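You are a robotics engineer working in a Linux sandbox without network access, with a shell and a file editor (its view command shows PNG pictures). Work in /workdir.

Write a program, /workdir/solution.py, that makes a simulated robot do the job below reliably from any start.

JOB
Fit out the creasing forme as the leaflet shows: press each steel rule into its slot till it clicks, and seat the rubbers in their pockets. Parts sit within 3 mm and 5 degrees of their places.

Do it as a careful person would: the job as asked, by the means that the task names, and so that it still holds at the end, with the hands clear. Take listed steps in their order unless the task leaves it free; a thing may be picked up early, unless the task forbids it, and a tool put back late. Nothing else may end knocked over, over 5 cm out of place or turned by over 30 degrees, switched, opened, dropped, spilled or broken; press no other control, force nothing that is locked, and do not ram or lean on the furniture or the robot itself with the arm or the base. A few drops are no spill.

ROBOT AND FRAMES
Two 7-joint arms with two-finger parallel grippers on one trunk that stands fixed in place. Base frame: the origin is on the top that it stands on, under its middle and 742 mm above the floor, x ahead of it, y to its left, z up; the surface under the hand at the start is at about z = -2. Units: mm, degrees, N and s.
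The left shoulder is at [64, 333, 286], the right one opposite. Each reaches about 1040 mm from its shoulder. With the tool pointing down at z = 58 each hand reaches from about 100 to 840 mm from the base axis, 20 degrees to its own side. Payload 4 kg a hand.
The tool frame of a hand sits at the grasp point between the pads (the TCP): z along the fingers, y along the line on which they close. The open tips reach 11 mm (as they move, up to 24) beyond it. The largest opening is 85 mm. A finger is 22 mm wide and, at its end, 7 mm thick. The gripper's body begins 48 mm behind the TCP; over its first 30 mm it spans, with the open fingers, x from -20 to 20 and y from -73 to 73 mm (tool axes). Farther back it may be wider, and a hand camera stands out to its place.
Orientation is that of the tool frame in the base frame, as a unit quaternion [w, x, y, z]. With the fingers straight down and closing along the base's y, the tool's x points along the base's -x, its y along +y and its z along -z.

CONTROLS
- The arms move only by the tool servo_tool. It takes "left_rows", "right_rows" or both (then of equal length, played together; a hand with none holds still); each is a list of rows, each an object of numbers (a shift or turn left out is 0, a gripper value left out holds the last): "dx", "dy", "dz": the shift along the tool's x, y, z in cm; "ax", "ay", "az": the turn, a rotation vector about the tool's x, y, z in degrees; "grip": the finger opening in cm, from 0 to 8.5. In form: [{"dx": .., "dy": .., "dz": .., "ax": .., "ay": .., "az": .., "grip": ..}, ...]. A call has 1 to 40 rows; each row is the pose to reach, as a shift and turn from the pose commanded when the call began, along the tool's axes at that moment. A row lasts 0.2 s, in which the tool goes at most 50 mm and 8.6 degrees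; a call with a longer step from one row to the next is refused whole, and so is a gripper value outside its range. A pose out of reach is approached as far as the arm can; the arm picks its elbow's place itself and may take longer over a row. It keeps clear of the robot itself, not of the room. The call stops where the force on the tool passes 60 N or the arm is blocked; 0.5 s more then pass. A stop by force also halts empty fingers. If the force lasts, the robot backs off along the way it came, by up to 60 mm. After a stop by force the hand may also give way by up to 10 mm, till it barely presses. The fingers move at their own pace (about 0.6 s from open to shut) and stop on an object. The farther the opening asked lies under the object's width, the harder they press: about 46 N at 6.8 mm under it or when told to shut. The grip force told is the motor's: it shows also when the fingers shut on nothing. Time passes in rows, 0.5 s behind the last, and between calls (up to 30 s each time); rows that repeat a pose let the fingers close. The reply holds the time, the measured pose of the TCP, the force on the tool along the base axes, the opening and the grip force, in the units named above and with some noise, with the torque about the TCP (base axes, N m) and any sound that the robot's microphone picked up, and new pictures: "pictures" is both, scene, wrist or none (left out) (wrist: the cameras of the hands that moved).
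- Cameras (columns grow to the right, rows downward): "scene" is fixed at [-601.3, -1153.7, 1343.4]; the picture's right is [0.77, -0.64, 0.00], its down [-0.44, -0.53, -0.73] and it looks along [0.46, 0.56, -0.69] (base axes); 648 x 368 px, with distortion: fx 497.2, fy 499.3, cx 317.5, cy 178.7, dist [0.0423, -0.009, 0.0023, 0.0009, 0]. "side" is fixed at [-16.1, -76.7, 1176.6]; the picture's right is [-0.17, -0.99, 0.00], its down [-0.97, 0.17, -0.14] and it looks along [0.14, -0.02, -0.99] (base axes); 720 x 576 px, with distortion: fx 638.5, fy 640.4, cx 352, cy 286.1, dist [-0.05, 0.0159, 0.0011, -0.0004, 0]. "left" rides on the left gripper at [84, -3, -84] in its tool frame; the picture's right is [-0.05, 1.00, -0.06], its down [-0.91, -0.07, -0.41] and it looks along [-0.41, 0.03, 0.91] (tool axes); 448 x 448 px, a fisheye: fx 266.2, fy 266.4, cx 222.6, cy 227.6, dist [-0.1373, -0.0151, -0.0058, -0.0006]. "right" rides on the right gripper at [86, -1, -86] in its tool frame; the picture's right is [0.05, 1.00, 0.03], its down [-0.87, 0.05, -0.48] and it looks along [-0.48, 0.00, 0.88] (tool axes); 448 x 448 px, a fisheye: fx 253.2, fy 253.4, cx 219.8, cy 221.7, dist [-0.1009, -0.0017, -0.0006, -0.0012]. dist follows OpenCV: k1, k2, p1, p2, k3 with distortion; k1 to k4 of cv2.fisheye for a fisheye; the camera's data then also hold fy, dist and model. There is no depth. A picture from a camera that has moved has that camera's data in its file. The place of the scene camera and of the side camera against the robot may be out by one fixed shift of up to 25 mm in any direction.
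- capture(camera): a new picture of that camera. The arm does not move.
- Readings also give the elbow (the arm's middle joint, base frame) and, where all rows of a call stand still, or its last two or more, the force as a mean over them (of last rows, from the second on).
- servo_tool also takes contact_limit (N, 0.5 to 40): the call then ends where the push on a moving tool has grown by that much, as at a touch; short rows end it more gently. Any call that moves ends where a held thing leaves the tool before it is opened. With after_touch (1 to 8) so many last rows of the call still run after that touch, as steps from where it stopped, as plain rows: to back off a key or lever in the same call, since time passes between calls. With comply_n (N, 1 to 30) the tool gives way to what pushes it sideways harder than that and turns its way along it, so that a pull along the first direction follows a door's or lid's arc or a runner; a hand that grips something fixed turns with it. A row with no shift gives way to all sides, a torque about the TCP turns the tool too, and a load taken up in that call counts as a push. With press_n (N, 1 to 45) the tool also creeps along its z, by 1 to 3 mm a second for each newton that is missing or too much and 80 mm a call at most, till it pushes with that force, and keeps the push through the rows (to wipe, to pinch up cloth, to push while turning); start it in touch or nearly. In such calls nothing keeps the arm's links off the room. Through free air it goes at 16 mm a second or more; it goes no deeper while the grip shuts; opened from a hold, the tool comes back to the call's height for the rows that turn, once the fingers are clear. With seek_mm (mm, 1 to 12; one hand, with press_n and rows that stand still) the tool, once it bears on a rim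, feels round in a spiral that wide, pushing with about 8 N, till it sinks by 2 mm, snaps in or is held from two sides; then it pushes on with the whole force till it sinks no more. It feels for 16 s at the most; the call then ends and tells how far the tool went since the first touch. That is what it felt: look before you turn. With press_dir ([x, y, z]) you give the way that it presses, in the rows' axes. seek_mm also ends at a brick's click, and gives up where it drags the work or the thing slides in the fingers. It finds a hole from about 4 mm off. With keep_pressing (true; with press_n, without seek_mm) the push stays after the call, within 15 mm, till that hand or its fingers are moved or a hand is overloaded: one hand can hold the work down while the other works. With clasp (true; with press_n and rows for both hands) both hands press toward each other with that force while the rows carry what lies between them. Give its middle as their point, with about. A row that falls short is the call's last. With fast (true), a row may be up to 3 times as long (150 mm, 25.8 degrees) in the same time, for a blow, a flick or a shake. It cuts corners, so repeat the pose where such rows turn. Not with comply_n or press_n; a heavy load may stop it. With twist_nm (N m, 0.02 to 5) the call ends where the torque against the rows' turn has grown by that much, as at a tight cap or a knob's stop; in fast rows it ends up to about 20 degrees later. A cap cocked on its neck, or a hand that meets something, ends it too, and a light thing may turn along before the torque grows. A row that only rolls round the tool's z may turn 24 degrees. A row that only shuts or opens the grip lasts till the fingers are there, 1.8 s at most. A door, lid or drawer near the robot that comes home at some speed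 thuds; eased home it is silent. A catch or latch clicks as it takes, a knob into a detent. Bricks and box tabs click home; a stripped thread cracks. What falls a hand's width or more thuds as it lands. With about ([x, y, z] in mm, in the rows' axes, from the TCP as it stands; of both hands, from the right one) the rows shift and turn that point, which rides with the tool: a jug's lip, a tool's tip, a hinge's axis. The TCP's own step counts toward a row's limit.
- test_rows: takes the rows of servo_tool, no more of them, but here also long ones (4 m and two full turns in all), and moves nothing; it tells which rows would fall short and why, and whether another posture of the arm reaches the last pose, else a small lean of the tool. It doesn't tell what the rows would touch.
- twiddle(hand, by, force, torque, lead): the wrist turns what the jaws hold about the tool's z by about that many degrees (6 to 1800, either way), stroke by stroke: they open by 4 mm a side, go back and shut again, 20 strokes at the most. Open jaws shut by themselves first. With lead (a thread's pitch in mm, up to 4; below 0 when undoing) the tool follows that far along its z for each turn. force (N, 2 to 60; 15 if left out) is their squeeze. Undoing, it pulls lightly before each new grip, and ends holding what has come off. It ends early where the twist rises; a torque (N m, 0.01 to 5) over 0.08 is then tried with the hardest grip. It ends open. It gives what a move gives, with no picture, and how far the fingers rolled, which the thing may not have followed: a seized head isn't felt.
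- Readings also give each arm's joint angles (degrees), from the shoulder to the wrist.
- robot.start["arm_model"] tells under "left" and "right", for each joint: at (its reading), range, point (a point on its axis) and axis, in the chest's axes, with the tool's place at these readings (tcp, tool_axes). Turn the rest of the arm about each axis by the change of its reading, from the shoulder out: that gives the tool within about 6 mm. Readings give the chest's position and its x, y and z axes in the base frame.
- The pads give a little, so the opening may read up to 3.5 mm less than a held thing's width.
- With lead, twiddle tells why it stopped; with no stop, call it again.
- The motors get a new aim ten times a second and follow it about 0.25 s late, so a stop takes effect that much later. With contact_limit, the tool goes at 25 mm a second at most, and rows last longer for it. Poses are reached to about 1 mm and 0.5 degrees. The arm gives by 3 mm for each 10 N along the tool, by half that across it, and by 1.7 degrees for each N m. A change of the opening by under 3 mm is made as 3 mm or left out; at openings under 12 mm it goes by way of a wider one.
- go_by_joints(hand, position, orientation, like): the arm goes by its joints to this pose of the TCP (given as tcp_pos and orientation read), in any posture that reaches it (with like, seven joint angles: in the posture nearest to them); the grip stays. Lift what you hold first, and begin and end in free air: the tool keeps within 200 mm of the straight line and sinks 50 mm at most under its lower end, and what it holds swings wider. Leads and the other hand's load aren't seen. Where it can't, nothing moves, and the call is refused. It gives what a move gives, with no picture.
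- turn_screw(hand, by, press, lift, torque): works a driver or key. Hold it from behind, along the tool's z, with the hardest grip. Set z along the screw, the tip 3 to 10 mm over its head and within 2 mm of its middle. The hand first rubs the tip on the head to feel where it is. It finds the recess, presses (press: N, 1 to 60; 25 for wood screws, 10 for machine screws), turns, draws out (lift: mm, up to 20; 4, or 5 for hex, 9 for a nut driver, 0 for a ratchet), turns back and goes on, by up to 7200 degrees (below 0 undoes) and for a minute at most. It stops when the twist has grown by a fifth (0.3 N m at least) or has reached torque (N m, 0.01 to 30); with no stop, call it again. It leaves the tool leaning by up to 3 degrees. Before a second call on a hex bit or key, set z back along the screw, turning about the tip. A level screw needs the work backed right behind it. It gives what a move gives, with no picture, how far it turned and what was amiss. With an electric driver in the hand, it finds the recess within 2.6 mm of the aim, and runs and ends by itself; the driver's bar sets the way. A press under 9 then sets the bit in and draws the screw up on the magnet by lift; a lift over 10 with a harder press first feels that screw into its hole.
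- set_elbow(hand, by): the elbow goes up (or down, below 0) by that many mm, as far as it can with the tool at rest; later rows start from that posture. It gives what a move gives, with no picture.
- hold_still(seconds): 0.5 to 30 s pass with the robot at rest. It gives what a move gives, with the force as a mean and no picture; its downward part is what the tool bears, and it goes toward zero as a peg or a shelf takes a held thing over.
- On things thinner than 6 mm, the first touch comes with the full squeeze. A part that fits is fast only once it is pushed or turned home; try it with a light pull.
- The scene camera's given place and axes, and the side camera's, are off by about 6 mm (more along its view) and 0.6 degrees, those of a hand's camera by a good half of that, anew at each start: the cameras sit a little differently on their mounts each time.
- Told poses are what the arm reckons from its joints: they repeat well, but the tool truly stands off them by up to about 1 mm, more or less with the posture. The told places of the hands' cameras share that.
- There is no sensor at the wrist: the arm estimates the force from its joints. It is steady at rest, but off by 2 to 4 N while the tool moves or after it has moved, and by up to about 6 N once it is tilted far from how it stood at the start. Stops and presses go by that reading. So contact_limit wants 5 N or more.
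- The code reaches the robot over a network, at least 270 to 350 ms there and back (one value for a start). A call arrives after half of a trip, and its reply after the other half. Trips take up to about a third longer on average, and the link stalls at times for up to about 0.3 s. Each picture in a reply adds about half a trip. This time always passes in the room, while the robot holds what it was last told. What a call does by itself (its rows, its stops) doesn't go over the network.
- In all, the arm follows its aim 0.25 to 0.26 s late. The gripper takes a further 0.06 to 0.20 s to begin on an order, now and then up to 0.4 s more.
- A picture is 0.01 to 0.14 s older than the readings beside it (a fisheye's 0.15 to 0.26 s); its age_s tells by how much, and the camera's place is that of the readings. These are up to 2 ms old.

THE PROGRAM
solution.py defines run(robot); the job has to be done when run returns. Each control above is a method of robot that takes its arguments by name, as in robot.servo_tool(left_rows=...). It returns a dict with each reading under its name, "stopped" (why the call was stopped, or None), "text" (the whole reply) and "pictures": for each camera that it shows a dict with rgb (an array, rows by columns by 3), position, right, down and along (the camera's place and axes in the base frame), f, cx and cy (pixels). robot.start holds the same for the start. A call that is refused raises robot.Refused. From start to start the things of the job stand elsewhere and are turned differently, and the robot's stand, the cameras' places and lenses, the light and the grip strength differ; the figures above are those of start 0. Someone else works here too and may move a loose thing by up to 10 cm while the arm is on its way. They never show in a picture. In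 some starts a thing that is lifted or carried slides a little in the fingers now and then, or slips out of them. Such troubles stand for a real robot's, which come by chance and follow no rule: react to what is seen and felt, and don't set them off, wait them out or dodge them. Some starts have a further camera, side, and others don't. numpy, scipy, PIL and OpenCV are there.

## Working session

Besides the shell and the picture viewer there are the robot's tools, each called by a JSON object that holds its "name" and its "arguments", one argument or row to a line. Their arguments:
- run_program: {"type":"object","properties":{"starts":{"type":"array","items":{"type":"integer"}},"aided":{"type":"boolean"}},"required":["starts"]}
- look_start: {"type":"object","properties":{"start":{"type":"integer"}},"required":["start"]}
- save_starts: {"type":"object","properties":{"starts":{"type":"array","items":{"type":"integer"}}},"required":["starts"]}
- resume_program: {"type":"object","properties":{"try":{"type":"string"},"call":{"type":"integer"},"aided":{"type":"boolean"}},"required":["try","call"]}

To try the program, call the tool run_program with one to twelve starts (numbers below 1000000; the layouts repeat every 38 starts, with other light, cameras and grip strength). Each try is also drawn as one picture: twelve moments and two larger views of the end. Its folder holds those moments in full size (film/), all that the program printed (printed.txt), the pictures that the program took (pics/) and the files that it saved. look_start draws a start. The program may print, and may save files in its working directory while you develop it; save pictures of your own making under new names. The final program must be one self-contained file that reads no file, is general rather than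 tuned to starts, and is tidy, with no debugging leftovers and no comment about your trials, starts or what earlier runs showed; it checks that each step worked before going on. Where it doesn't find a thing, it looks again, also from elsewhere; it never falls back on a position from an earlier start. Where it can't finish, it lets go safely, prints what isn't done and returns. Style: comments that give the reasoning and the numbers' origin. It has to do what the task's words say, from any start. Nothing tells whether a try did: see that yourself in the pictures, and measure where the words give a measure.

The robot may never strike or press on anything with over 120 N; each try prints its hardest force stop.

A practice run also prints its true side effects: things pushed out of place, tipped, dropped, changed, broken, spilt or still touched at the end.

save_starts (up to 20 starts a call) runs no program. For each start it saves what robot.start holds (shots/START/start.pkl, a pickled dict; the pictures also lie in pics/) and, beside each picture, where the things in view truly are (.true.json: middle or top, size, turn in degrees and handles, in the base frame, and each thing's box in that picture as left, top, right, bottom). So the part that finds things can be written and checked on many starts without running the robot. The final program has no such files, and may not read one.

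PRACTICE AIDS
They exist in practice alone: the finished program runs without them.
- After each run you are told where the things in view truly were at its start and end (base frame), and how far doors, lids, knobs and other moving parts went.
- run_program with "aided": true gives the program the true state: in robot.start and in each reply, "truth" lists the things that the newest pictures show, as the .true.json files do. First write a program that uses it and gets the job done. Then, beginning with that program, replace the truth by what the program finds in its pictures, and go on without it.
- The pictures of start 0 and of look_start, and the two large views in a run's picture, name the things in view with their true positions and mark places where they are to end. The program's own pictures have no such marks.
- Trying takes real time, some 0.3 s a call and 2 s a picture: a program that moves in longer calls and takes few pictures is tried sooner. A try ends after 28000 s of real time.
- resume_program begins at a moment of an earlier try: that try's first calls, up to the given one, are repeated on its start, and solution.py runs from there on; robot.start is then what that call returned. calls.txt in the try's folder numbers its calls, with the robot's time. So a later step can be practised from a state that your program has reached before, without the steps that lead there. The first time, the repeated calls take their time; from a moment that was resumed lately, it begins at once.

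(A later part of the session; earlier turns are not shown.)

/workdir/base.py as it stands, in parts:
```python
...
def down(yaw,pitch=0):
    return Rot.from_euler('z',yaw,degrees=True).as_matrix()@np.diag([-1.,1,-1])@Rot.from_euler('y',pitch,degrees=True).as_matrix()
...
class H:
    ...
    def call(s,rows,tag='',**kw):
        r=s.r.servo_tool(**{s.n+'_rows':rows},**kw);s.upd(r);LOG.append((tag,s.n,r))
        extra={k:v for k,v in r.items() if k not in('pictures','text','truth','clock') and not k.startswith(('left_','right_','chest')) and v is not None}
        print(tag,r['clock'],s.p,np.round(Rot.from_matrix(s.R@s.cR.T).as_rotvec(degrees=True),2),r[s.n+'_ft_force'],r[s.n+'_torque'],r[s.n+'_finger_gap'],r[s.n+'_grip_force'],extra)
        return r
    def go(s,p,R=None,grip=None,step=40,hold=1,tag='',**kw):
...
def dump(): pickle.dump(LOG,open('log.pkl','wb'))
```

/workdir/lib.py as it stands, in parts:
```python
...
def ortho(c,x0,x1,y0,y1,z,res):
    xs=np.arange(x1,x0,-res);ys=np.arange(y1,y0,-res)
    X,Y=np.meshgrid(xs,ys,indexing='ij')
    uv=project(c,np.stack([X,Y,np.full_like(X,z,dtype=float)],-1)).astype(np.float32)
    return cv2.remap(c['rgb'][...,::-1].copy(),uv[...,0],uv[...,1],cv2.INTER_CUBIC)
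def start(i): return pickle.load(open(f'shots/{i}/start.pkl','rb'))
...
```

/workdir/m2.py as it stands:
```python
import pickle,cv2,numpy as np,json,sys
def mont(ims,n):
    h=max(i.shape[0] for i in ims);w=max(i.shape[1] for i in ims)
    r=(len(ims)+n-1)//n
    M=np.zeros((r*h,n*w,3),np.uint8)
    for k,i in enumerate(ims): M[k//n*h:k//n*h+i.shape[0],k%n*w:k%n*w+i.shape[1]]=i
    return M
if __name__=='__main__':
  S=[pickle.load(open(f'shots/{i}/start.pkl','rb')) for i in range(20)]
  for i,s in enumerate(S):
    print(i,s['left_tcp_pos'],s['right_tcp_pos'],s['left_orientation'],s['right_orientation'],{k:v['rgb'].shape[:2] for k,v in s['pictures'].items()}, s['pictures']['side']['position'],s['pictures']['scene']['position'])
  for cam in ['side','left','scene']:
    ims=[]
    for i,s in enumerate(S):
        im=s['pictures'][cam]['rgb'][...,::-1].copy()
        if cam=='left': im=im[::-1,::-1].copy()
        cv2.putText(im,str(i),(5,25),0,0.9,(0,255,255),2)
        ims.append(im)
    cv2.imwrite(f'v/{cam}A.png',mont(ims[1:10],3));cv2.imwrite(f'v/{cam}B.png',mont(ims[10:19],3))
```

```bash
cd /workdir; ls runs/004_start1 runs/004_start1/pics; cut -c1-330 runs/004_start1/printed.txt | grep -v '^right_\|^chest'; cat runs/004_start1/calls.txt | cut -c1-200 | head -5; cat > m4.py <<'E'
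from lib import *
L=pickle.load(open(sys.argv[1]+'/log.pkl','rb'))
ims=[r['pictures'][h]['rgb'][...,::-1] for t,h,r in L if h in r['pictures']]
cv2.imwrite('v/a.png',mont(ims,4))
E
python3 m4.py runs/004_start1
```

```text
runs/004_start1:
calls.txt
film
film.png
log.pkl
pics
printed.txt
solution.py

runs/004_start1/pics:
000_left.json
000_left.png
000_right.json
000_right.png
000_scene.json
000_scene.png
000_side.json
000_side.png
002_left.json
002_left.png
004_left.json
004_left.png
005_left.json
005_left.png
006_left.json
006_left.png
008_left.json
008_left.png
009_left.json
009_left.png
009_scene.json
009_scene.png
011_left.json
011_left.png
020_left.json
020_left.png
021_left.json
021_left.png
023_left.json
023_left.png
024_left.json
024_left.png
026_left.json
026_left.png
028_left.json
028_left.png
028_scene.json
028_scene.png
[{'name': 'ejection rubber', 'centre': [197.0, -157.0, 0.0], 'size': [11.0, 48.0, 15.0], 'yaw': -13.0, 'tilt': 0, 'foot_top_z': [-8.0, 7.0]}, {'name': 'ejection rubber', 'centre': [629.0, 252.0, 0.0], 'size': [11.0, 48.0, 15.0], 'yaw': 160.0, 'tilt': 0, 'foot_top_z': [-8.0, 7.0]}, {'name': 'ejection rubber', 'centre': [523.0, 28
 ->[ 380. -450.  300.] 2.9 [ 380.  -449.8  300.1] [0.11 0.   0.  ] [-0.3, 1.5, 0.7] [-0.3, -0.17, -0.08] 85.2 0.0 {"right joints allow a turn about the tool's z of": [360.0, -50.0]}
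 ->[365.  30. 200.] 5.2 [364.3  29.2 199.7] [0.11 0.   0.11] [0.6, 0.1, -0.4] [0.05, 0.14, 0.16] 85.2 0.1 {"left joints allow a turn about the tool's z of": [100.0, -360.0]}
clock: 5.2
left_tcp_pos: [364.3, 29.2, 199.7]
left_orientation: [0.0, -0.001, 1.0, 0.001]
left_ft_force: [0.6, 0.1, -0.4]
left_torque: [0.05, 0.14, 0.16]
left_finger_gap: 85.2
left_grip_force: 0.1
left_joint angles: [5.2, 37.1, -63.2, 97.9, 35.5, 67.8, 102.0]
left_elbow: [308.8, 315.9, 625.1]
left joints allow a turn about the tool's z of: [100.0, -360.0]
 ->[365.  30. 110.] 7.0 [364.8  29.4 109.5] [0. 0. 0.] [0.9, -0.5, -0.7] [0.07, 0.13, 0.0] 85.2 0.0 {"left joints allow a turn about the tool's z of": [100.0, -360.0]}
 ->[365.  30. 110.] 9.9 [364.5  29.6 109.8] [-0.21 -0.14 -0.16] [0.0, -0.5, -1.1] [0.06, 0.03, 0.01] 85.2 0.0 {"left joints allow a turn about the tool's z of": [40.0, -360.0]}
 ->[365.  30. 110.] 13.5 [365.3  29.7 110.2] [0.11 0.03 0.02] [0.8, 0.1, -0.2] [0.02, 0.09, 0.0] 85.2 0.1 {"left joints allow a turn about the tool's z of": [130.0, -340.0]}
 ->[365.  30.  70.] 16.1 [364.7  30.1  69.7] [0.23 0.   0.11] [0.5, 0.4, -1.0] [-0.19, 0.08, 0.1] 20.4 0.1 {"left joints allow a turn about the tool's z of": [100.0, -360.0]}
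 ->[365.  90.  60.] 18.3 [365.   89.9  60. ] [0.23 0.   0.11] [1.3, -0.6, 0.3] [0.14, 0.26, 0.06] 0.0 40.3 {"left joints allow a turn about the tool's z of": [100.0, -360.0]}
 ->[275.  50.  60.] 20.3 [274.8  50.3  60.1] [0.23 0.   0.11] [1.3, -0.8, -0.4] [0.13, 0.1, -0.06] 0.0 39.7 {"left joints allow a turn about the tool's z of": [120.0, -360.0]}
 ->[275.  50.  10.] 24.2 [274.6  49.8  33.2] [0.23 0.11 0.11] [0.3, 1.3, 0.6] [-0.04, -0.02, 0.01] 0.0 40.1 {'stopped': "stopped in row 16 (left hand): the force on the tool changed by as much as was asked; the commanded pose now lies on the row's line, as far along as the tool got", "left joints allow a turn about the tool's z 
clock: 24.2
left_tcp_pos: [274.6, 49.8, 33.2]
left_orientation: [-0.001, -0.001, 1.0, 0.002]
left_ft_force: [0.3, 1.3, 0.6]
left_torque: [-0.04, -0.02, 0.01]
left_finger_gap: 0.0
left_grip_force: 40.1
left_joint angles: [20.6, 44.4, -45.9, 122.6, 55.8, 37.5, 73.3]
left_elbow: [335.1, 233.9, 590.0]
left joints allow a turn about the tool's z of: [120.0, -360.0]
stopped in row 16 (left hand): the force on the tool changed by as much as was asked; the commanded pose now lies on the row's line, as far along as the tool got
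clock: 26.2
left_tcp_pos: [274.8, 49.8, 33.2]
left_orientation: [0.0, -0.001, 1.0, 0.002]
left_ft_force: [0.7, 1.0, 0.0]
left_mean force: [0.62, 1.05, -0.01]
left_torque: [-0.06, 0.0, 0.0]
left_finger_gap: 0.0
left_grip_force: 40.0
left_joint angles: [20.6, 44.4, -45.9, 122.6, 55.9, 37.5, 73.3]
left_elbow: [335.1, 233.9, 590.0]
 ->[275.  50.  60.] 27.5 [275.5  50.2  60.3] [0.23 0.   0.11] [1.0, -0.2, -0.9] [0.11, 0.09, -0.12] 0.0 40.0 {"left joints allow a turn about the tool's z of": [120.0, -360.0]}
 ->[190.  60.  60.] 29.3 [190.1  60.4  60.4] [0.23 0.   0.11] [0.9, 0.4, 0.0] [-0.03, 0.16, 0.05] 0.0 39.7 {"left joints allow a turn about the tool's z of": [140.0, -350.0]}
 ->[190.  60. -10.] 35.1 [190.3  60.1  16. ] [0.23 0.11 0.11] [0.4, -1.3, 0.3] [0.19, 0.01, 0.12] 0.0 40.6 {'stopped': "stopped in row 25 (left hand): the force on the tool changed by as much as was asked; the commanded pose now lies on the row's line, as far along as the tool got", "left joints allow a turn about the tool's z o
 ->[190.  60. 120.] 36.8 [189.7  60.2 119.9] [0.23 0.   0.11] [0.1, -0.6, -0.9] [0.19, -0.07, -0.11] 0.0 40.0 {"left joints allow a turn about the tool's z of": [150.0, -350.0]}
 ->[328. 277. 130.] 39.3 [327.8 278.2 129.9] [-0.23 -0.1   0.04] [0.1, -0.9, -1.8] [0.09, -0.01, 0.12] 20.0 0.0 {"left joints allow a turn about the tool's z of": [100.0, -360.0]}
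 ->[328. 277.  70.] 40.9 [328.  276.5  69.3] [-0.23 -0.1   0.04] [0.7, -0.6, 0.1] [0.01, 0.02, 0.01] 20.0 0.1 {"left joints allow a turn about the tool's z of": [80.0, -360.0]}
 ->[328. 277.  36.] 43.9 [327.7 277.1  35.9] [-0.23 -0.1   0.04] [0.8, 0.3, 0.9] [-0.02, 0.06, 0.1] 20.0 0.0 {"left joints allow a turn about the tool's z of": [80.0, -360.0]}
 ->[328. 277.  36.] 46.1 [327.8 277.1  36. ] [-0.23 -0.1   0.04] [0.8, 0.0, 0.8] [0.01, 0.07, 0.08] 2.0 43.4 {"left joints allow a turn about the tool's z of": [80.0, -360.0]}
 ->[328. 277.  66.] 48.9 [328.  277.2  65.7] [-0.23 -0.1   0.04] [0.9, -0.8, -1.0] [0.02, 0.1, -0.11] 2.0 43.8 {"left joints allow a turn about the tool's z of": [80.0, -360.0]}
 ->[328. 277.  96.] 50.4 [327.5 276.5  96.6] [-0.23 -0.1   0.04] [-0.4, -0.1, -1.5] [0.0, -0.02, -0.09] 2.0 43.5 {"left joints allow a turn about the tool's z of": [100.0, -360.0]}
 ->[365.  90.  80.] 52.4 [364.7  89.6  80. ] [-0.11  0.   -0.34] [0.8, 0.0, -0.5] [0.06, 0.12, 0.06] 2.0 44.2 {"left joints allow a turn about the tool's z of": [100.0, -360.0]}
{'stopped': None, 'text': 'left hand would fall short: row 1 (row 1: joint 4 at its end (1 is at the shoulder); short by 174.0 mm and 0.0 degrees; no clear posture reaches the last pose from here)', 'left hand would fall short': 'row 1 (row 1: joint 4 at its end (1 is at the shoulder); short by 174.0 mm and 0.0 degrees; no clear
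1 2.9 s servo_tool
2 5.2 s servo_tool
3 7.0 s servo_tool
4 9.9 s servo_tool
5 13.5 s servo_tool
```

View /workdir/v/a.png

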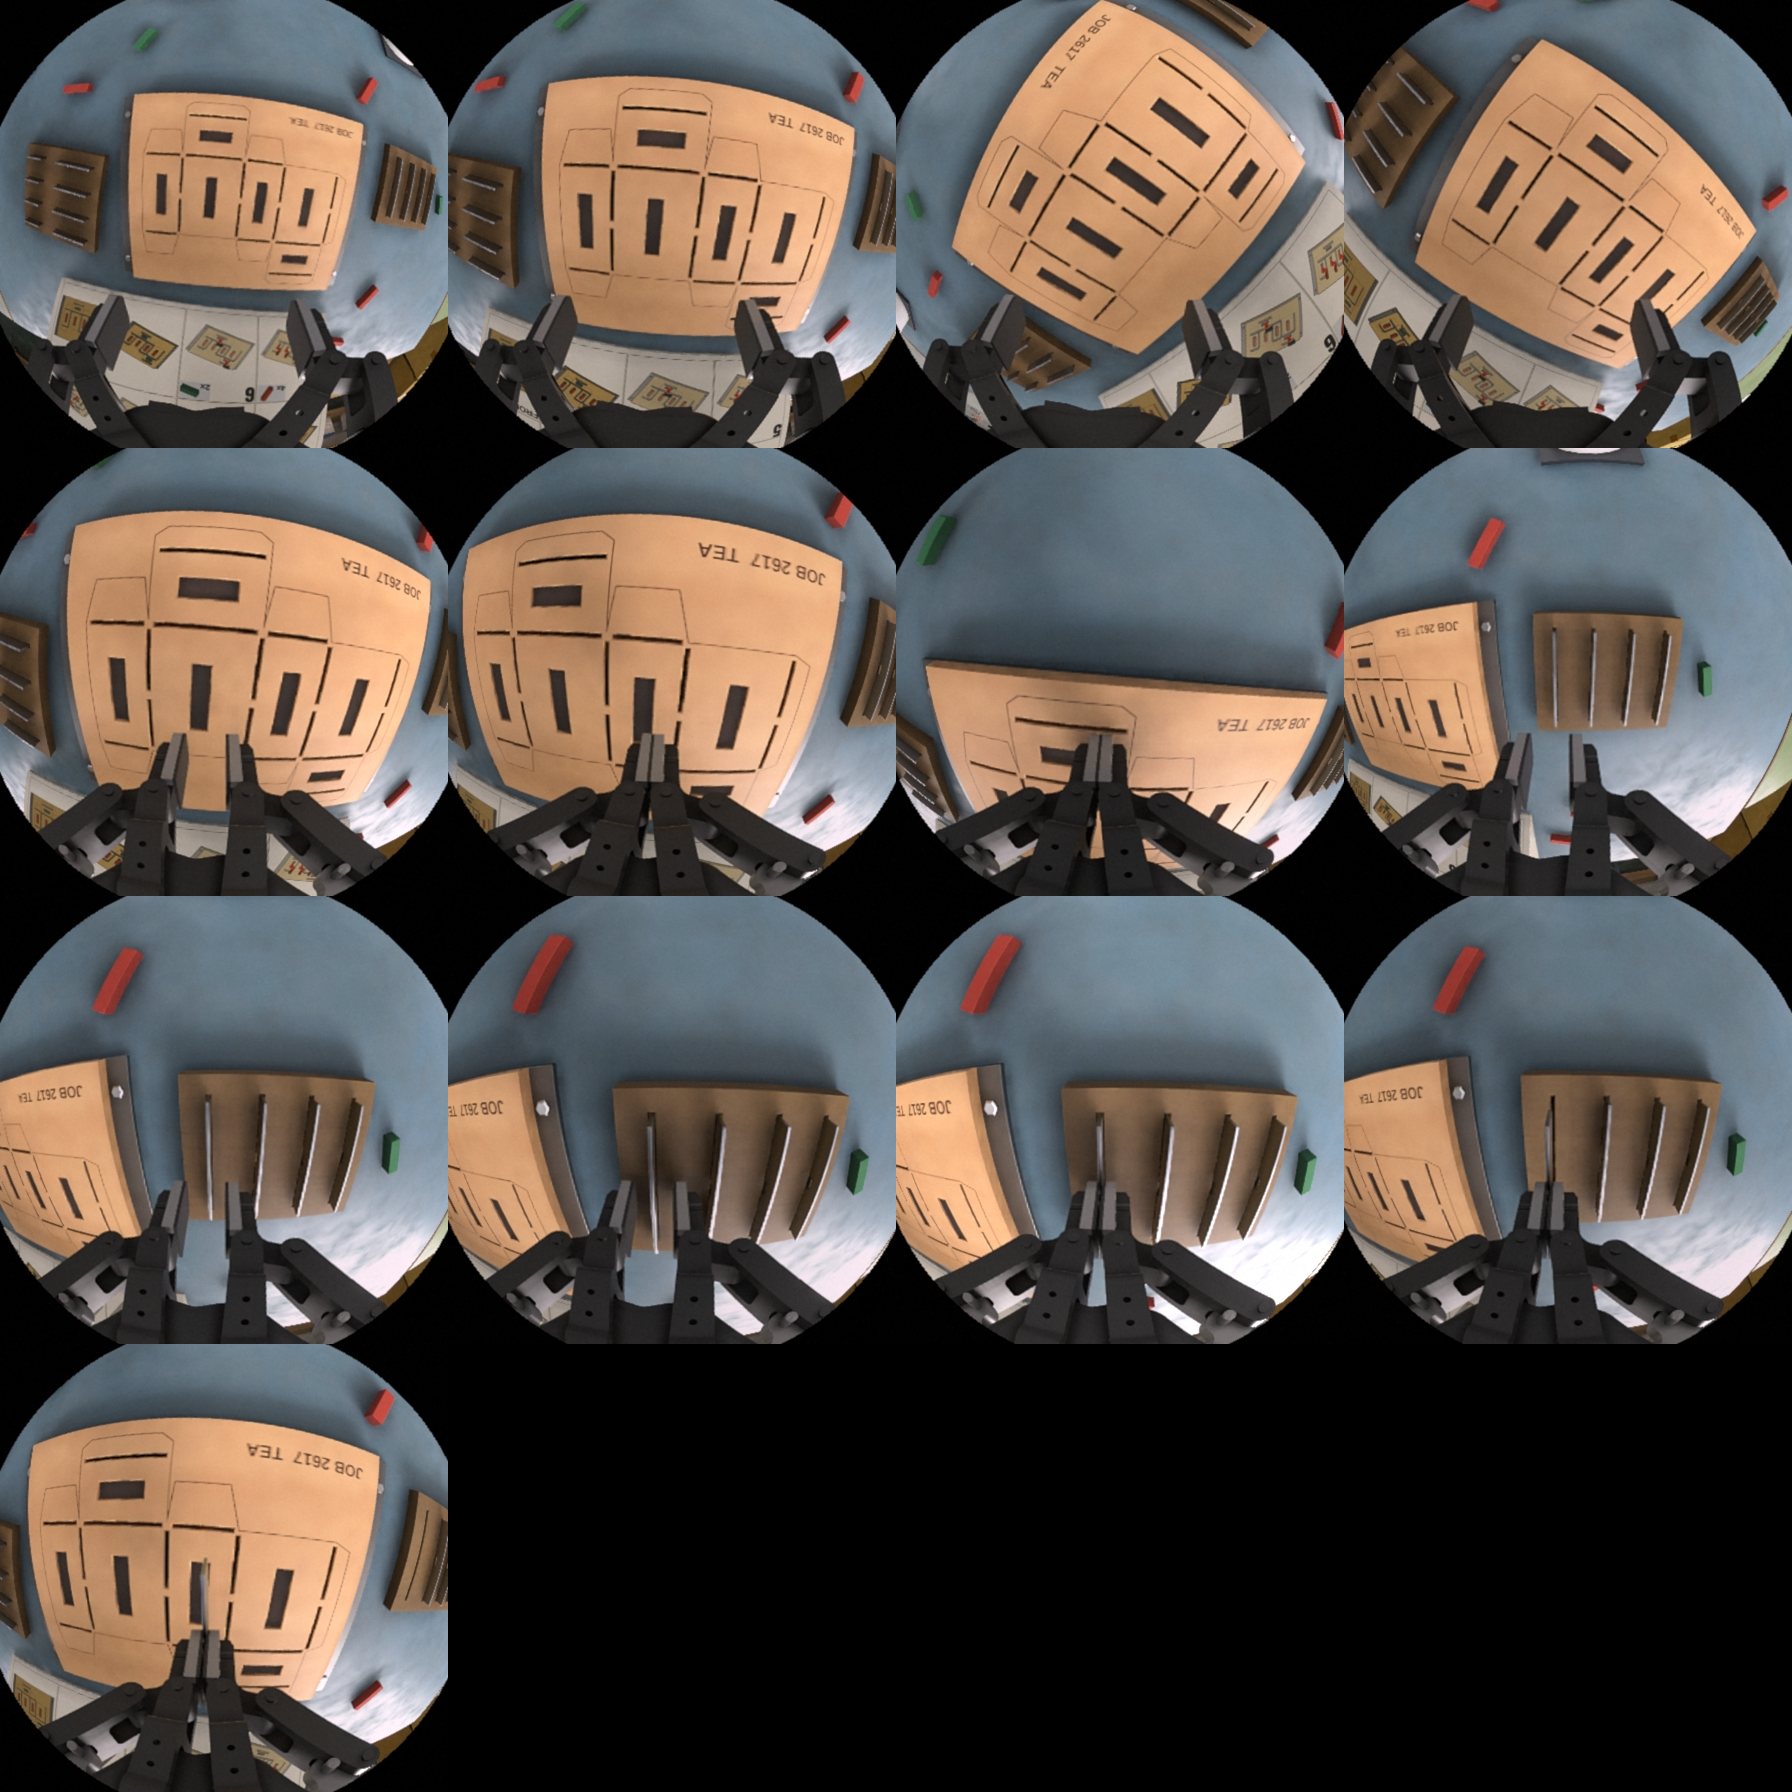

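```bash
cd /workdir; cat > m5.py <<'E'
from lib import *
L=pickle.load(open('runs/004_start1/log.pkl','rb'))
P=[r['pictures'][h] for t,h,r in L if h in r['pictures']]
res=0.25
o=ortho(P[1],240,500,-90,230,9.2,res)
cv2.imwrite('v/a.png',o)
g=cv2.cvtColor(o,cv2.COLOR_BGR2GRAY)
n,lab,st,ce=cv2.connectedComponentsWithStats((g<125).astype(np.uint8))
out=[]
for k in range(1,n):
    if 500<st[k,4]<20000:
        r,c=np.nonzero(lab==k);p=np.c_[500-r*res,230-c*res];m=p.mean(0);w,v=np.linalg.eigh(np.cov(p.T))
        out.append((m,np.sqrt(12*w),np.degrees(np.arctan2(v[1,1],v[0,1]))))
a=np.radians(np.median([(o[2]+45)%90-45 for o in out]));print(np.degrees(a))
R=np.array([[np.cos(a),-np.sin(a)],[np.sin(a),np.cos(a)]])
for m,s,an in out: print(np.round((m-[365,68])@R/0.957,1),np.round(s/0.957,1),round(an,1))
E
python3 m5.py
```

```text
-5.2892213392239995
[ 54.4 -85.9] [12.3 42.7] 140.3
[  73.7 -105.9] [ 2.5 15. ] 89.2
[  70.6 -126.8] [10.1 21.5] -142.2
[43.4 65.1] [ 3.1 64.1] 85.1
[ 19.1 101.4] [ 2.8 41.6] 174.5
[43.6  8. ] [ 3.7 39.7] 84.7
[19.8 31.3] [ 3.3 41.8] 174.8
[ 19.7 -15.7] [ 3.7 42.5] 174.7
[  44.  -109.8] [ 4.5 43.2] 85.1
[ 19.2 -86.3] [ 4.2 42. ] 174.4
[-5.3 66.5] [12.7 49.8] 174.6
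[-5.3  7.9] [13.1 50.1] 174.3
[ -5.1 -51. ] [13.2 50.1] 174.3
[  -5.2 -109.8] [13.5 50.6] 175.4
[-16.1 139.4] [ 3.9 11.9] -147.7
[-29.6 101.5] [ 3.  41.2] 174.6
[-30.   31.3] [ 3.3 41.5] 174.6
[-30.  -15.6] [ 3.5 41.9] 174.8
[-29.  -86.3] [ 4.1 42.3] 174.7
[-54.   8.] [ 3.2 41. ] 85.0
[-54.  -51.7] [ 3.4 64.2] 84.7
[ -53.9 -109.7] [ 3.6 41. ] 84.7
[-77.5 -50.9] [13.2 37. ] 84.7
[-100.9  -51.3] [ 2.9 65.2] 84.8
```

View /workdir/v/a.png

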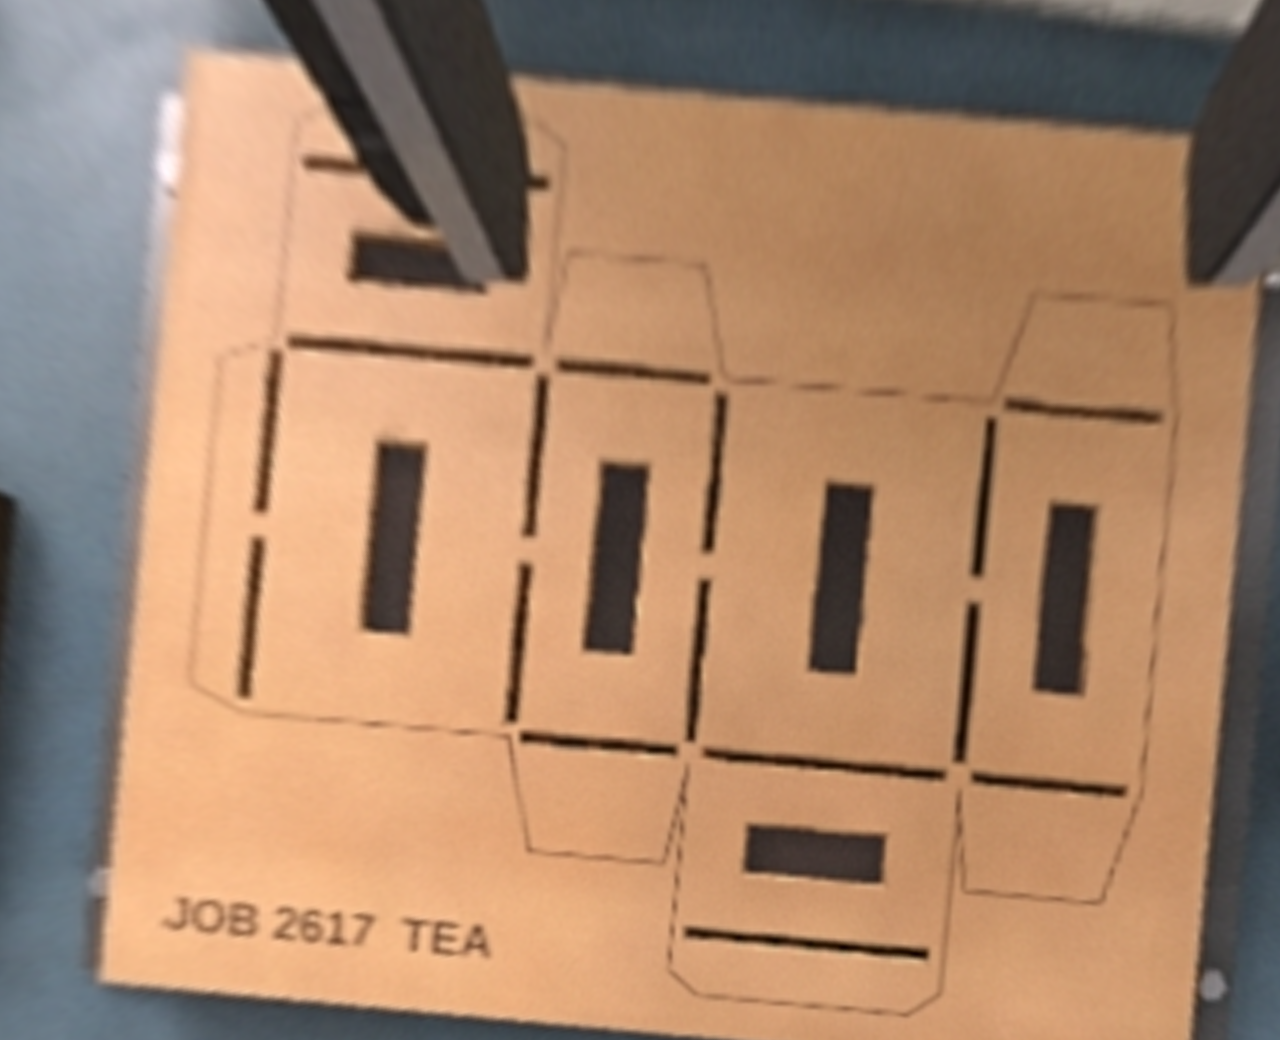

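```bash
cd /workdir; mkdir -p src; cat > src/a_geom.py <<'E'
import itertools

import cv2
import numpy as np
from scipy import ndimage
from scipy.optimize import least_squares
from scipy.spatial.transform import Rotation

UP = np.array([0.0, 0.0, 1.0])


# ---------------------------------------------------------------- geometry

def turn(vector):
    """Rotation matrix of a rotation vector in degrees."""
    return Rotation.from_rotvec(np.asarray(vector, float), degrees=True).as_matrix()


def turn_of(matrix):
    """Rotation vector, in degrees, of a rotation matrix."""
    return Rotation.from_matrix(matrix).as_rotvec(degrees=True)


def about_z(yaw):
    c, s = np.cos(np.radians(yaw)), np.sin(np.radians(yaw))
    return np.array([[c, -s, 0.0], [s, c, 0.0], [0.0, 0.0, 1.0]])


def heading(yaw):
    return about_z(yaw)[:, 0]


def yaw_of(vector):
    return np.degrees(np.arctan2(vector[1], vector[0]))


def wrap(angle, period=360.0):
    return (angle + period / 2) % period - period / 2


def norm(vector):
    return np.linalg.norm(vector, axis=-1)


class View:
    """A picture with its lens and its place (axes: columns right, down, along)."""

    def __init__(self, picture):
        self.rgb = picture["rgb"].astype(np.float32)
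        self.focal = np.array([picture["f"], picture.get("fy", picture["f"])])
        self.centre = np.array([picture["cx"], picture["cy"]])
        self.dist = np.r_[picture.get("dist", []), np.zeros(5)]
        self.fisheye = picture.get("model") == "fisheye"
        self.told_place = self.place = np.array(picture["position"], float)
        axes = np.array([picture["right"], picture["down"], picture["along"]], float).T
        self.told_axes = self.axes = Rotation.from_matrix(axes).as_matrix()

    def correct(self, mount):
        """Applies the camera's error on its bracket: shift and turn in its own axes."""
        self.place = self.told_place + self.told_axes @ mount[:3]
        self.axes = self.told_axes @ turn(mount[3:])
        return self

    def pixels(self, points):
        """Where points show; those outside the lens's field land far off the picture."""
        x, y, z = np.moveaxis((np.asarray(points) - self.place) @ self.axes, -1, 0)
        k = self.dist
        radius = np.hypot(x, y) + 1e-9
        angle = np.arctan2(radius, z)
        if self.fisheye:
            a2 = angle ** 2
            gain = angle * (1 + a2 * (k[0] + a2 * (k[1] + a2 * (k[2] + a2 * k[3])))) / radius
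            u, v = x * gain, y * gain
        else:
            a, b = x / np.maximum(z, 1e-3), y / np.maximum(z, 1e-3)
            r2 = a * a + b * b
            gain = 1 + r2 * (k[0] + r2 * (k[1] + r2 * k[4]))
            u = a * gain + 2 * k[2] * a * b + k[3] * (r2 + 2 * a * a)
            v = b * gain + k[2] * (r2 + 2 * b * b) + 2 * k[3] * a * b
        inside = angle < (1.08 if self.fisheye else 0.9)
        return np.where(inside[..., None], np.stack([u, v], -1) * self.focal + self.centre, -1e3)

    def sample(self, points, image=None):
        """The picture's values at points in space; NaN where it doesn't show them."""
        image = self.rgb if image is None else image
        at = self.pixels(points).astype(np.float32)
        flat = at.reshape(-1, at.shape[-2], 2)
        values = cv2.remap(image, flat, None, cv2.INTER_LINEAR, borderValue=(np.nan,) * 4)
        return values.reshape(at.shape[:-1] + image.shape[2:])

    def grain(self, points, direction):
        """Millimetres per pixel at points, along a direction."""
        return 1 / np.maximum(norm(self.pixels(points + direction) - self.pixels(points)), 0.05)
E
cat > t_fit.py <<'E'
exec(open('src/a_geom.py').read())
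import pickle,sys
SEATS={'long':[(0,v,0) for v in (120,48,0,-72)],
 'medium':[(98,84,90),(50,84,90),(-50,-36,90),(-98,-36,90)],
 'short':[(50,24,90),(-50,24,90),(50,-96,90),(-50,-96,90)],
 'red':[(0,v,0) for v in (84,24,-36,-96)],'green':[(74,84,90),(-74,-36,90)]}
SIZE={'long':(92,2),'medium':(64,2),'short':(40,2),'red':(50,12),'green':(36,12)}
def probes():
    out=[]
    for kind,seats in SEATS.items():
        l,w=SIZE[kind];l+=1;w+=1
        for i,(u,v,a) in enumerate(seats):
            t,n=about_z(a)[:,0],about_z(a)[:,1];c=np.array([u,v,0.])
            parts=[(c+t*25.1,42.8),(c-t*25.1,42.8)] if kind=='long' else [(c,l)]
            for c,l2 in parts:
                out.append((c,t,l2/2,n*w*0.2,(kind,i)))
                for d in np.linspace(-l2/2+6,l2/2-6,int(l2//10)): out.append((c+t*d,n,w/2,t*4,(kind,i)))
    return out
PR=probes()
PC,PN,PH,PT=[np.array([p[i] for p in PR]) for i in range(4)]
def measure(view,F,reach=2.0):
    R=about_z(F[3]);s=F[4]
    c=F[:3]+s*PC@R.T;n=PN@R.T;t=s*PT@R.T;h=PH*s
    grey=view.rgb[...,0]*0.6+view.rgb[...,1]*0.4
    g=view.grain(c,n)
    steps=np.linspace(-1,1,41)
    span=reach+2*g
    prof=[]
    for sg in (1,-1):
        P=(c+sg*n*h[:,None])[:,None,None]+np.linspace(-1,1,9)[None,:,None,None]*t[:,None,None]+(steps[None,:]*span[:,None])[:,None,:,None]*n[:,None,None]
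        prof.append(view.sample(P,grey).mean(1))
    a,b=prof
    ga=np.nan_to_num(ndimage.gaussian_filter1d(a,2.5,axis=1,order=1,mode='nearest'));gb=-np.nan_to_num(ndimage.gaussian_filter1d(b,2.5,axis=1,order=1,mode='nearest'))
    def peak(G):
        k=np.clip(G.argmax(1),1,39);i=np.arange(len(G));y0,y1,y2=G[i,k-1],G[i,k],G[i,k+1]
        return ((k+np.clip(0.5*(y0-y2)/np.minimum(y0-2*y1+y2,-1e-6),-1,1))-20)/20*span,y1*20/span*g*((k>2)&(k<38))
    ea,sa=peak(ga);eb,sb=peak(gb)
    wood=np.nanmedian(np.r_[a[:,-1],b[:,0]])
    ok=(np.minimum(sa,sb)>0.1*wood)&(abs(ea-eb)<0.6+1.2*g)&(g<2.5)&(np.minimum(a[:,-1],b[:,0])>0.6*wood)
    A=c+n*(h+ea)[:,None];B=c+n*(eb-h)[:,None]
    rays=(np.stack([A,B],1)-view.place)@view.axes
    return np.nonzero(ok)[0],rays[ok],g[ok],(ea-eb)[ok]
def resid(place,axes,F,m):
    i,rays,g,_=m
    d=rays@axes.T;P=(place+d*((F[2]-place[2])/d[...,2:])).mean(1)
    return (((P-F[:3])@about_z(F[3])-F[4]*PC[i])*PN[i]).sum(1)
def pnp(v,F):
    x=np.zeros(6)
    for reach in (4,2,1):
        v.correct(x);m=measure(v,F,reach)
        def f(x): v.correct(x);return resid(v.place,v.axes,F,m)/m[2]
        x=least_squares(f,x,loss='cauchy',f_scale=0.3).x
    return x,m,f(x)
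if __name__=='__main__':
    L=pickle.load(open('runs/004_start1/log.pkl','rb'))
    V=[View(r['pictures'][h]) for t,h,r in L if h in r['pictures']]
    V=V[:6]+V[-1:]
    F=np.r_[np.array([365,68,9.2])+about_z(-5.3)@[-5.2*.957,-15.6*.957,0],-5.3,0.945]
    np.set_printoptions(precision=2,suppress=True,linewidth=150)
    M=[];acc={}
    for v in V:
        x,m,r=pnp(v,F);M.append(m);print(x,len(r),r.std(),np.median(abs(r)))
        for i,rr,g,w in zip(m[0],r,m[2],m[3]):
            if g<0.9: acc.setdefault((PR[i][4],bool(PH[i]>10)),[]).append((rr*g,w))
    for k in sorted(acc): print(k,len(acc[k]),np.median(acc[k],0))
    def f(x):
        FF=np.r_[x[6:8],9.2,x[8:10]]
        return np.concatenate([resid(v.correct(x[:6]).place,v.axes,FF,m)/m[2] for v,m in zip(V,M)])
    r=least_squares(f,np.r_[np.zeros(6),F[:2],F[3:]],loss='cauchy',f_scale=0.3);print(r.x,r.x[-1],r.fun.std(),np.median(abs(r.fun)))
    cv2.imwrite('v/a.png',np.hstack([cv2.resize(V[k].rgb[130:330,120:290,::-1],None,fx=4,fy=4,interpolation=cv2.INTER_CUBIC) for k in (4,6)]))
E
python3 t_fit.py
```

```text
[-0.31 -0.86 -0.35 -0.23  0.31  0.11] 120 0.14117196317063335 0.08119043572526949
[-0.58 -0.87 -1.71 -0.23  0.14  0.08] 112 0.16244017931757065 0.10202821458842268
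[ 2.09  2.67  0.54 -0.21  0.25  0.12] 120 0.17288965637863102 0.10335315348464319
[ 0.34 -2.78 -2.86 -0.16  0.13 -0.04] 111 0.13451408981374183 0.07545779640475377
[-0.46 -0.9  -1.62 -0.21  0.17  0.14] 112 0.16193773465428157 0.10470977800418825
[-1.33 -0.34 -1.66 -0.2   0.24  0.1 ] 100 0.20364594570037345 0.1114842733394188
[-2.43 -0.33 -1.22 -0.19  0.51  0.11] 106 0.21545120573183724 0.11497685891701863
(('green', 0), True) 3 [ 0.08 -0.03]
(('green', 1), False) 18 [-0.07 -0.3 ]
(('green', 1), True) 6 [ 0.14 -0.63]
(('long', 0), False) 13 [-0.02 -0.05]
(('long', 0), True) 6 [0.23 0.87]
(('long', 1), False) 32 [ 0.01 -0.12]
(('long', 1), True) 8 [-0.04  0.27]
(('long', 2), False) 44 [-0.04 -0.34]
(('long', 2), True) 8 [-0.11  0.  ]
(('long', 3), False) 24 [-0.1  -0.48]
(('long', 3), True) 8 [-0.02  0.13]
(('medium', 1), False) 6 [ 0.03 -0.18]
(('medium', 1), True) 1 [0.16 0.23]
(('medium', 2), False) 36 [ 0.02 -0.45]
(('medium', 2), True) 6 [-0.05 -0.22]
(('medium', 3), False) 30 [-0.08 -0.59]
(('medium', 3), True) 6 [-0.03 -0.21]
(('red', 0), False) 15 [0.03 0.17]
(('red', 0), True) 4 [-0.03  0.08]
(('red', 1), False) 22 [ 0.05 -0.03]
(('red', 1), True) 5 [-0.09 -0.25]
(('red', 2), False) 30 [ 0.1 -0.6]
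(('red', 2), True) 6 [-0.14 -0.46]
(('red', 3), False) 12 [ 0.01 -0.45]
(('red', 3), True) 4 [-0.15 -0.46]
(('short', 0), False) 4 [ 0.07 -0.31]
(('short', 0), True) 1 [-0.25  0.69]
(('short', 1), False) 24 [ 0.03 -0.48]
(('short', 1), True) 5 [0.1  0.04]
(('short', 2), True) 2 [-0.31  0.61]
(('short', 3), False) 21 [ 0.01 -0.48]
(('short', 3), True) 3 [-0.14  0.04]
[  2.92  -2.22  -3.67  -0.42   0.59  -0.35 357.97  58.61  -4.81   0.96] 0.9564875379825011 0.2913068151945084 0.19658166757952575[ WARN:0@0.594] global loadsave.cpp:1063 imwrite_ Unsupported depth image for selected encoder is fallbacked to CV_8U.
```

View /workdir/v/a.png

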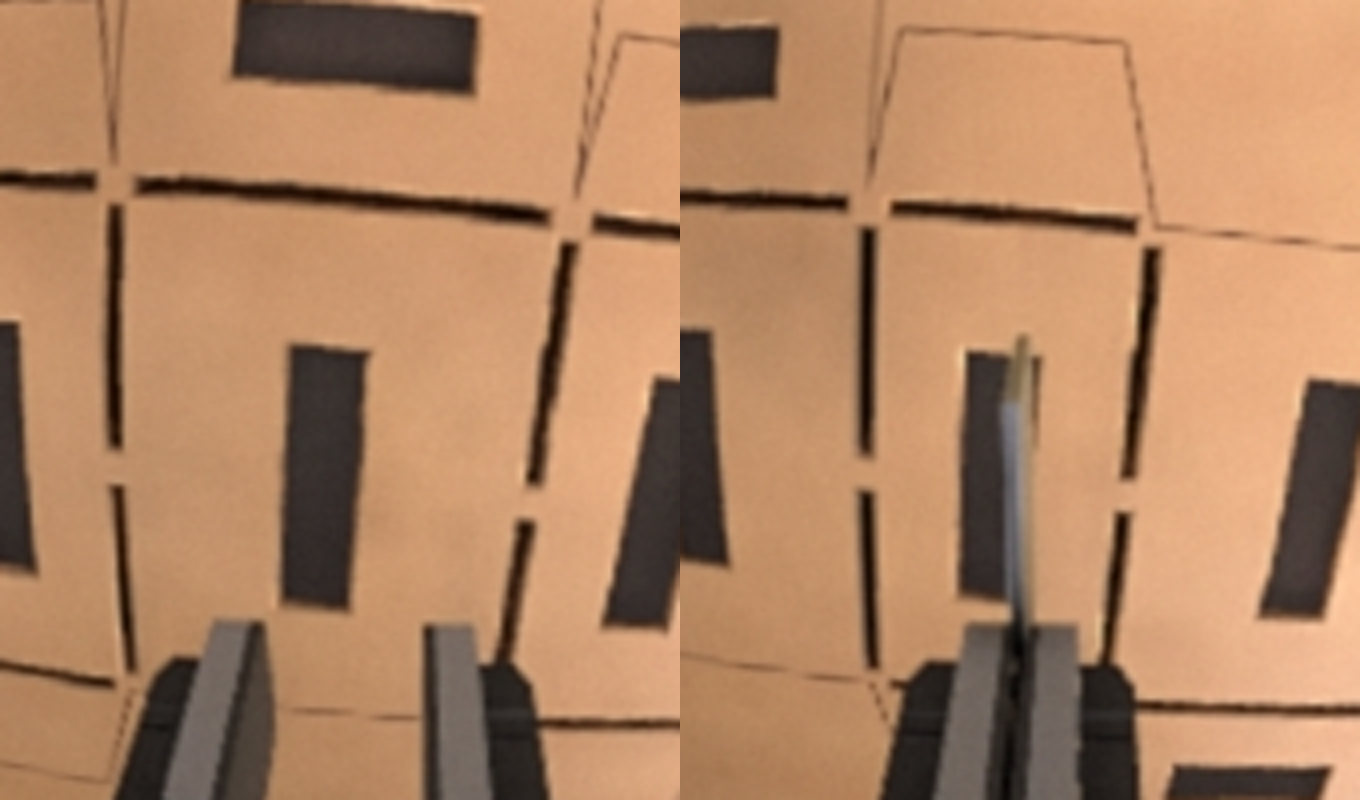

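```bash
cd /workdir; sed -i "s/and not k.startswith(('left_','right_','chest'))/and not k.startswith(('left_','right_','chest')) and 'allow' not in k/; s/r\[s.n+'_grip_force'\],extra)/r[s.n+'_grip_force'],str(extra)[:260])/" base.py
cat > e2.py <<'E'
np.set_printoptions(precision=2,suppress=True,linewidth=200)
def bundle(V,F):
    M=[pnp(v,F)[1] for v in V]
    def f(x):
        FF=np.r_[x[6:8],F[2],x[8:10]]
        return np.concatenate([resid(v.correct(x[:6]).place,v.axes,FF,m)/m[2] for v,m in zip(V,M)])
    r=least_squares(f,np.r_[np.zeros(6),F[:2],F[3:]],loss='cauchy',f_scale=0.3);print('bundle',r.x,r.x[-1],r.fun.std())
    return r.x[:6],np.r_[r.x[6:8],F[2],r.x[8:]]
def local(v,F,mount):
    v.correct(mount);F=F.copy()
    for reach in (2,1):
        m=measure(v,F,reach)
        x=least_squares(lambda x:resid(v.place,v.axes,np.r_[x,F[4]],m)/m[2],F[:4],loss='cauchy',f_scale=0.3).x
        F[:4]=x
    return F
def tr(r,name,p):
    t=[t for t in r['truth'] if t['name'].startswith(name)]
    t=min(t,key=lambda t:np.linalg.norm(np.array(t['centre'][:2])-p[:2]));print('   truth',t);return t
def run(robot):
    L=H(robot,'left');Rr=H(robot,'right')
    T=robot.start['truth']
    try:
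        Rr.go([380,-450,300])
        c=np.array([350,58,0.]);V=[]
        for z,yaw in [(200,0),(90,0),(90,-80),(90,80),(90,160),(55,90)]:
            V.append(View(L.go(c+[0,0,z],down(yaw),grip=14,hold=3,pictures='wrist')['pictures']['left']))
        mount,F=bundle(V,np.array([358,58.6,9.2,-4.8,.956]))
        for v in V: print(local(v,F,mount)-F)
        for k in range(1,6): L.go(L.cp+[0.2,0.2,0],hold=0)
        ts=sorted([t for t in T if t['name'].startswith('long')],key=lambda t:t['centre'][1])
        for t,seat,off in zip(ts,SEATS['long'][::-1],[(0,0),(0,0.7),(1.5,0),(1,1.5)]):
            print('=== offset',off)
            p=np.array(t['centre']);yaw=(t['yaw']+90+90)%180-90
            L.go([p[0],p[1],75],down(yaw),grip=14)
            L.go([p[0],p[1],21+24-7],step=8)
            L.go(L.cp,grip=0,hold=3)
            L.go(L.cp+[0,0,40],step=8)
            s=lambda F:F[:3]+about_z(F[3])@(np.r_[seat[:2],0]*F[4]+np.r_[off,0])
            L.go(s(F)*[1,1,0]+[0,0,78],down(F[3]))
            r=L.go(s(F)+[0,0,24+15+3],hold=3,pictures='wrist');tr(r,'long',L.p)
            F2=local(View(r['pictures']['left']),F,mount);print(F2-F,'aim',s(F2))
            L.go(L.cp+(s(F2)-L.p)*[1,1,0])
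            r=L.go(L.cp+[0,0,-16],step=1,contact_limit=6,pictures='wrist');tr(r,'long',L.p)
            r=L.call([{}]*3,'seek',press_n=30,seek_mm=3,pictures='wrist');L.cp=L.p.copy();tr(r,'long',L.p)
            print(r['text'].split('\n')[10:])
            L.go(L.cp,grip=12,hold=2)
            r=L.go(L.cp*[1,1,0]+[0,0,75],pictures='wrist');tr(r,'long',L.p)
    finally: dump()
E
(cat src/a_geom.py; sed -n '2,/^if __name__/p' t_fit.py | head -n -1; cat base.py) > pre.py; cat pre.py e2.py > solution.py
```

```text
(no output)
```

{"name": "run_program", "arguments": {
  "starts": [1],
  "aided": true
}}

```text
start 1: the program ran to its end; ended at 171 s after 56 calls; force stops 0; side effects: none; picture: runs/005_start1/film.png
truly, at the start (base frame, mm): ejection rubber middle [197.0, -157.0, 0.0], turned -13.0 degrees; ejection rubber middle [629.0, 252.0, 0.0], turned 160.0 degrees; ejection rubber middle [523.0, 289.0, 0.0], turned 54.0 degrees; ejection rubber middle [198.0, 228.0, 0.0], turned -123.0 degrees; ejection rubber middle [348.0, 431.0, 0.0], turned -170.0 degrees; ejection rubber middle [146.0, -60.0, 0.0], turned 145.0 degrees; long creasing rule middle [338.0, 373.0, 10.0], turned 84.0 degrees; long creasing rule middle [334.0, 341.0, 10.0], turned 84.0 degrees; long creasing rule middle [331.0, 309.0, 10.0], turned 84.0 degrees; long creasing rule middle [328.0, 277.0, 10.0], turned 84.0 degrees; medium creasing rule middle [306.0, -152.0, 10.0], turned 74.0 degrees; medium creasing rule middle [339.0, -161.0, 10.0], turned 74.0 degrees; medium creasing rule middle [372.0, -171.0, 10.0], turned 74.0 degrees; medium creasing rule middle [405.0, -180.0, 10.0], turned 74.0 degrees; short creasing rule middle [283.0, -231.0, 10.0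], turned 74.0 degrees; short creasing rule middle [316.0, -240.0, 10.0], turned 74.0 degrees
truly, at the end (base frame, mm): ejection rubber middle [197.0, -157.0, 0.0], turned -13.0 degrees; ejection rubber middle [629.0, 252.0, 0.0], turned 160.0 degrees; ejection rubber middle [523.0, 289.0, 0.0], turned 54.0 degrees; ejection rubber middle [198.0, 228.0, 0.0], turned -123.0 degrees; ejection rubber middle [348.0, 431.0, 0.0], turned -170.0 degrees; ejection rubber middle [146.0, -60.0, 0.0], turned 145.0 degrees; long creasing rule middle [383.0, 185.0, 10.0], turned -93.0 degrees; long creasing rule middle [378.0, 102.0, 20.0], turned 84.0 degrees; long creasing rule middle [375.0, 68.0, 10.0], turned -5.0 degrees; long creasing rule middle [352.0, -10.0, 9.0], turned 85.0 degrees; medium creasing rule middle [306.0, -152.0, 10.0], turned 74.0 degrees; medium creasing rule middle [339.0, -161.0, 10.0], turned 74.0 degrees; medium creasing rule middle [372.0, -171.0, 10.0], turned 74.0 degrees; medium creasing rule middle [405.0, -180.0, 10.0], turned 74.0 degrees; short creasing rule middle [283.0, -231.0, 10.0], turned 74.0 degrees; short creasing rule middle [316.0, -240.0, 10.0], turned 74.0 degrees
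. 373.  78.] 141.5 [326.6 371.6  72.7] [-0.46  0.02  2.22] [1.2, -0.5, -1.2] [0.02, 0.15, -0.13] 2.0 43.3 {}
 ->[372.6 173.1  78. ] 143.8 [368.3 172.9  73.5] [-0.34  0.02  2.08] [1.1, 0.1, -0.5] [-0.07, 0.19, 0.03] 2.0 43.7 {}
 ->[372.6 173.1  51.2] 145.4 [367.8 172.8  47.4] [-0.34  0.02  1.97] [0.3, 0.7, -0.7] [-0.18, 0.06, 0.2] 2.0 42.9 {}
   truth {'name': 'long creasing rule', 'centre': [377.0, 172.0, 25.0], 'size': [2.0, 88.0, 22.0], 'yaw': 85.0, 'tilt': 0, 'foot_top_z': [13.0, 36.0]}
[-3.38  0.94 -0.11  0.09  0.  ] aim [369.02 174.06   9.09]
 ->[373.8 174.4  51.2] 146.9 [369.1 174.6  47.3] [-0.34  0.02  1.97] [0.1, 0.8, -1.2] [-0.23, 0.04, 0.08] 2.0 43.7 {}
 ->[373.8 174.4  35.2] 149.2 [369.7 174.8  43.4] [-0.34  0.02  1.97] [1.2, 0.6, -0.8] [-0.08, 0.25, 0.06] 2.0 43.4 {'stopped': "stopped in row 7 (left hand): the force on the tool changed by as much as was asked; the commanded pose now lies on the row's line, as far along as the tool got", 'stopped in row 7 (left hand)': "the force on the tool changed by as much as was ask
   truth {'name': 'long creasing rule', 'centre': [378.0, 174.0, 20.0], 'size': [2.0, 88.0, 22.0], 'yaw': 85.0, 'tilt': 0, 'foot_top_z': [9.0, 32.0]}
seek 166.8 [373.  172.7  43.2] [-0.46 -0.09  0.94] [0.9, -0.3, 7.7] [0.1, 0.19, -0.09] 2.0 43.2 {'the left tool went since the first touch': [2.6, -1.3, -0.1]}
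   truth {'name': 'long creasing rule', 'centre': [382.0, 172.0, 20.0], 'size': [2.0, 88.0, 22.0], 'yaw': 84.0, 'tilt': 0, 'foot_top_z': [9.0, 31.0]}
['right_tcp_pos: [379.8, -450.3, 300.1]', 'right_orientation: [0.0, -0.001, 1.0, 0.0]', 'right_ft_force: [-0.5, 1.7, 1.0]', 'right_mean force: [-0.41, 1.76, 1.06]', 'right_torque: [-0.3, -0.16, -0.05]', 'right_finger_gap: 85.2', 'right_grip_force: 0.0', 'right_joint angles: [-80.4, 22.1, -80.6, 100.3, 22.3, 77.0, 175.4]', 'right_elbow: [75.1, -481.9, 678.1]', "left joints allow a turn about the tool's z of: [90.0, -360.0]", 'the left tool went since the first touch: [2.6, -1.3, -0.1]', 'chest position: [0.0, 0.1, 285.8]', 'chest axes: [[1.0, 0.0, 0.0001], [0.0, 1.0, 0.0], [-0.0001, 0.0, 1.0]]']
 ->[373.  172.7  43.2] 169.0 [373.1 172.5  43.2] [-0.46 -0.09  0.94] [0.9, -0.8, -0.2] [0.07, 0.17, -0.08] 12.0 0.1 {}
 ->[373.  172.7  75. ] 170.2 [371.7 174.1  72.1] [-0.46 -0.09  1.85] [0.4, -1.0, -0.4] [0.12, 0.01, -0.04] 12.0 0.1 {}
   truth {'name': 'long creasing rule', 'centre': [383.0, 185.0, 10.0], 'size': [2.0, 88.0, 22.0], 'yaw': -93.0, 'tilt': 90, 'foot_top_z': [9.0, 11.0]}
```

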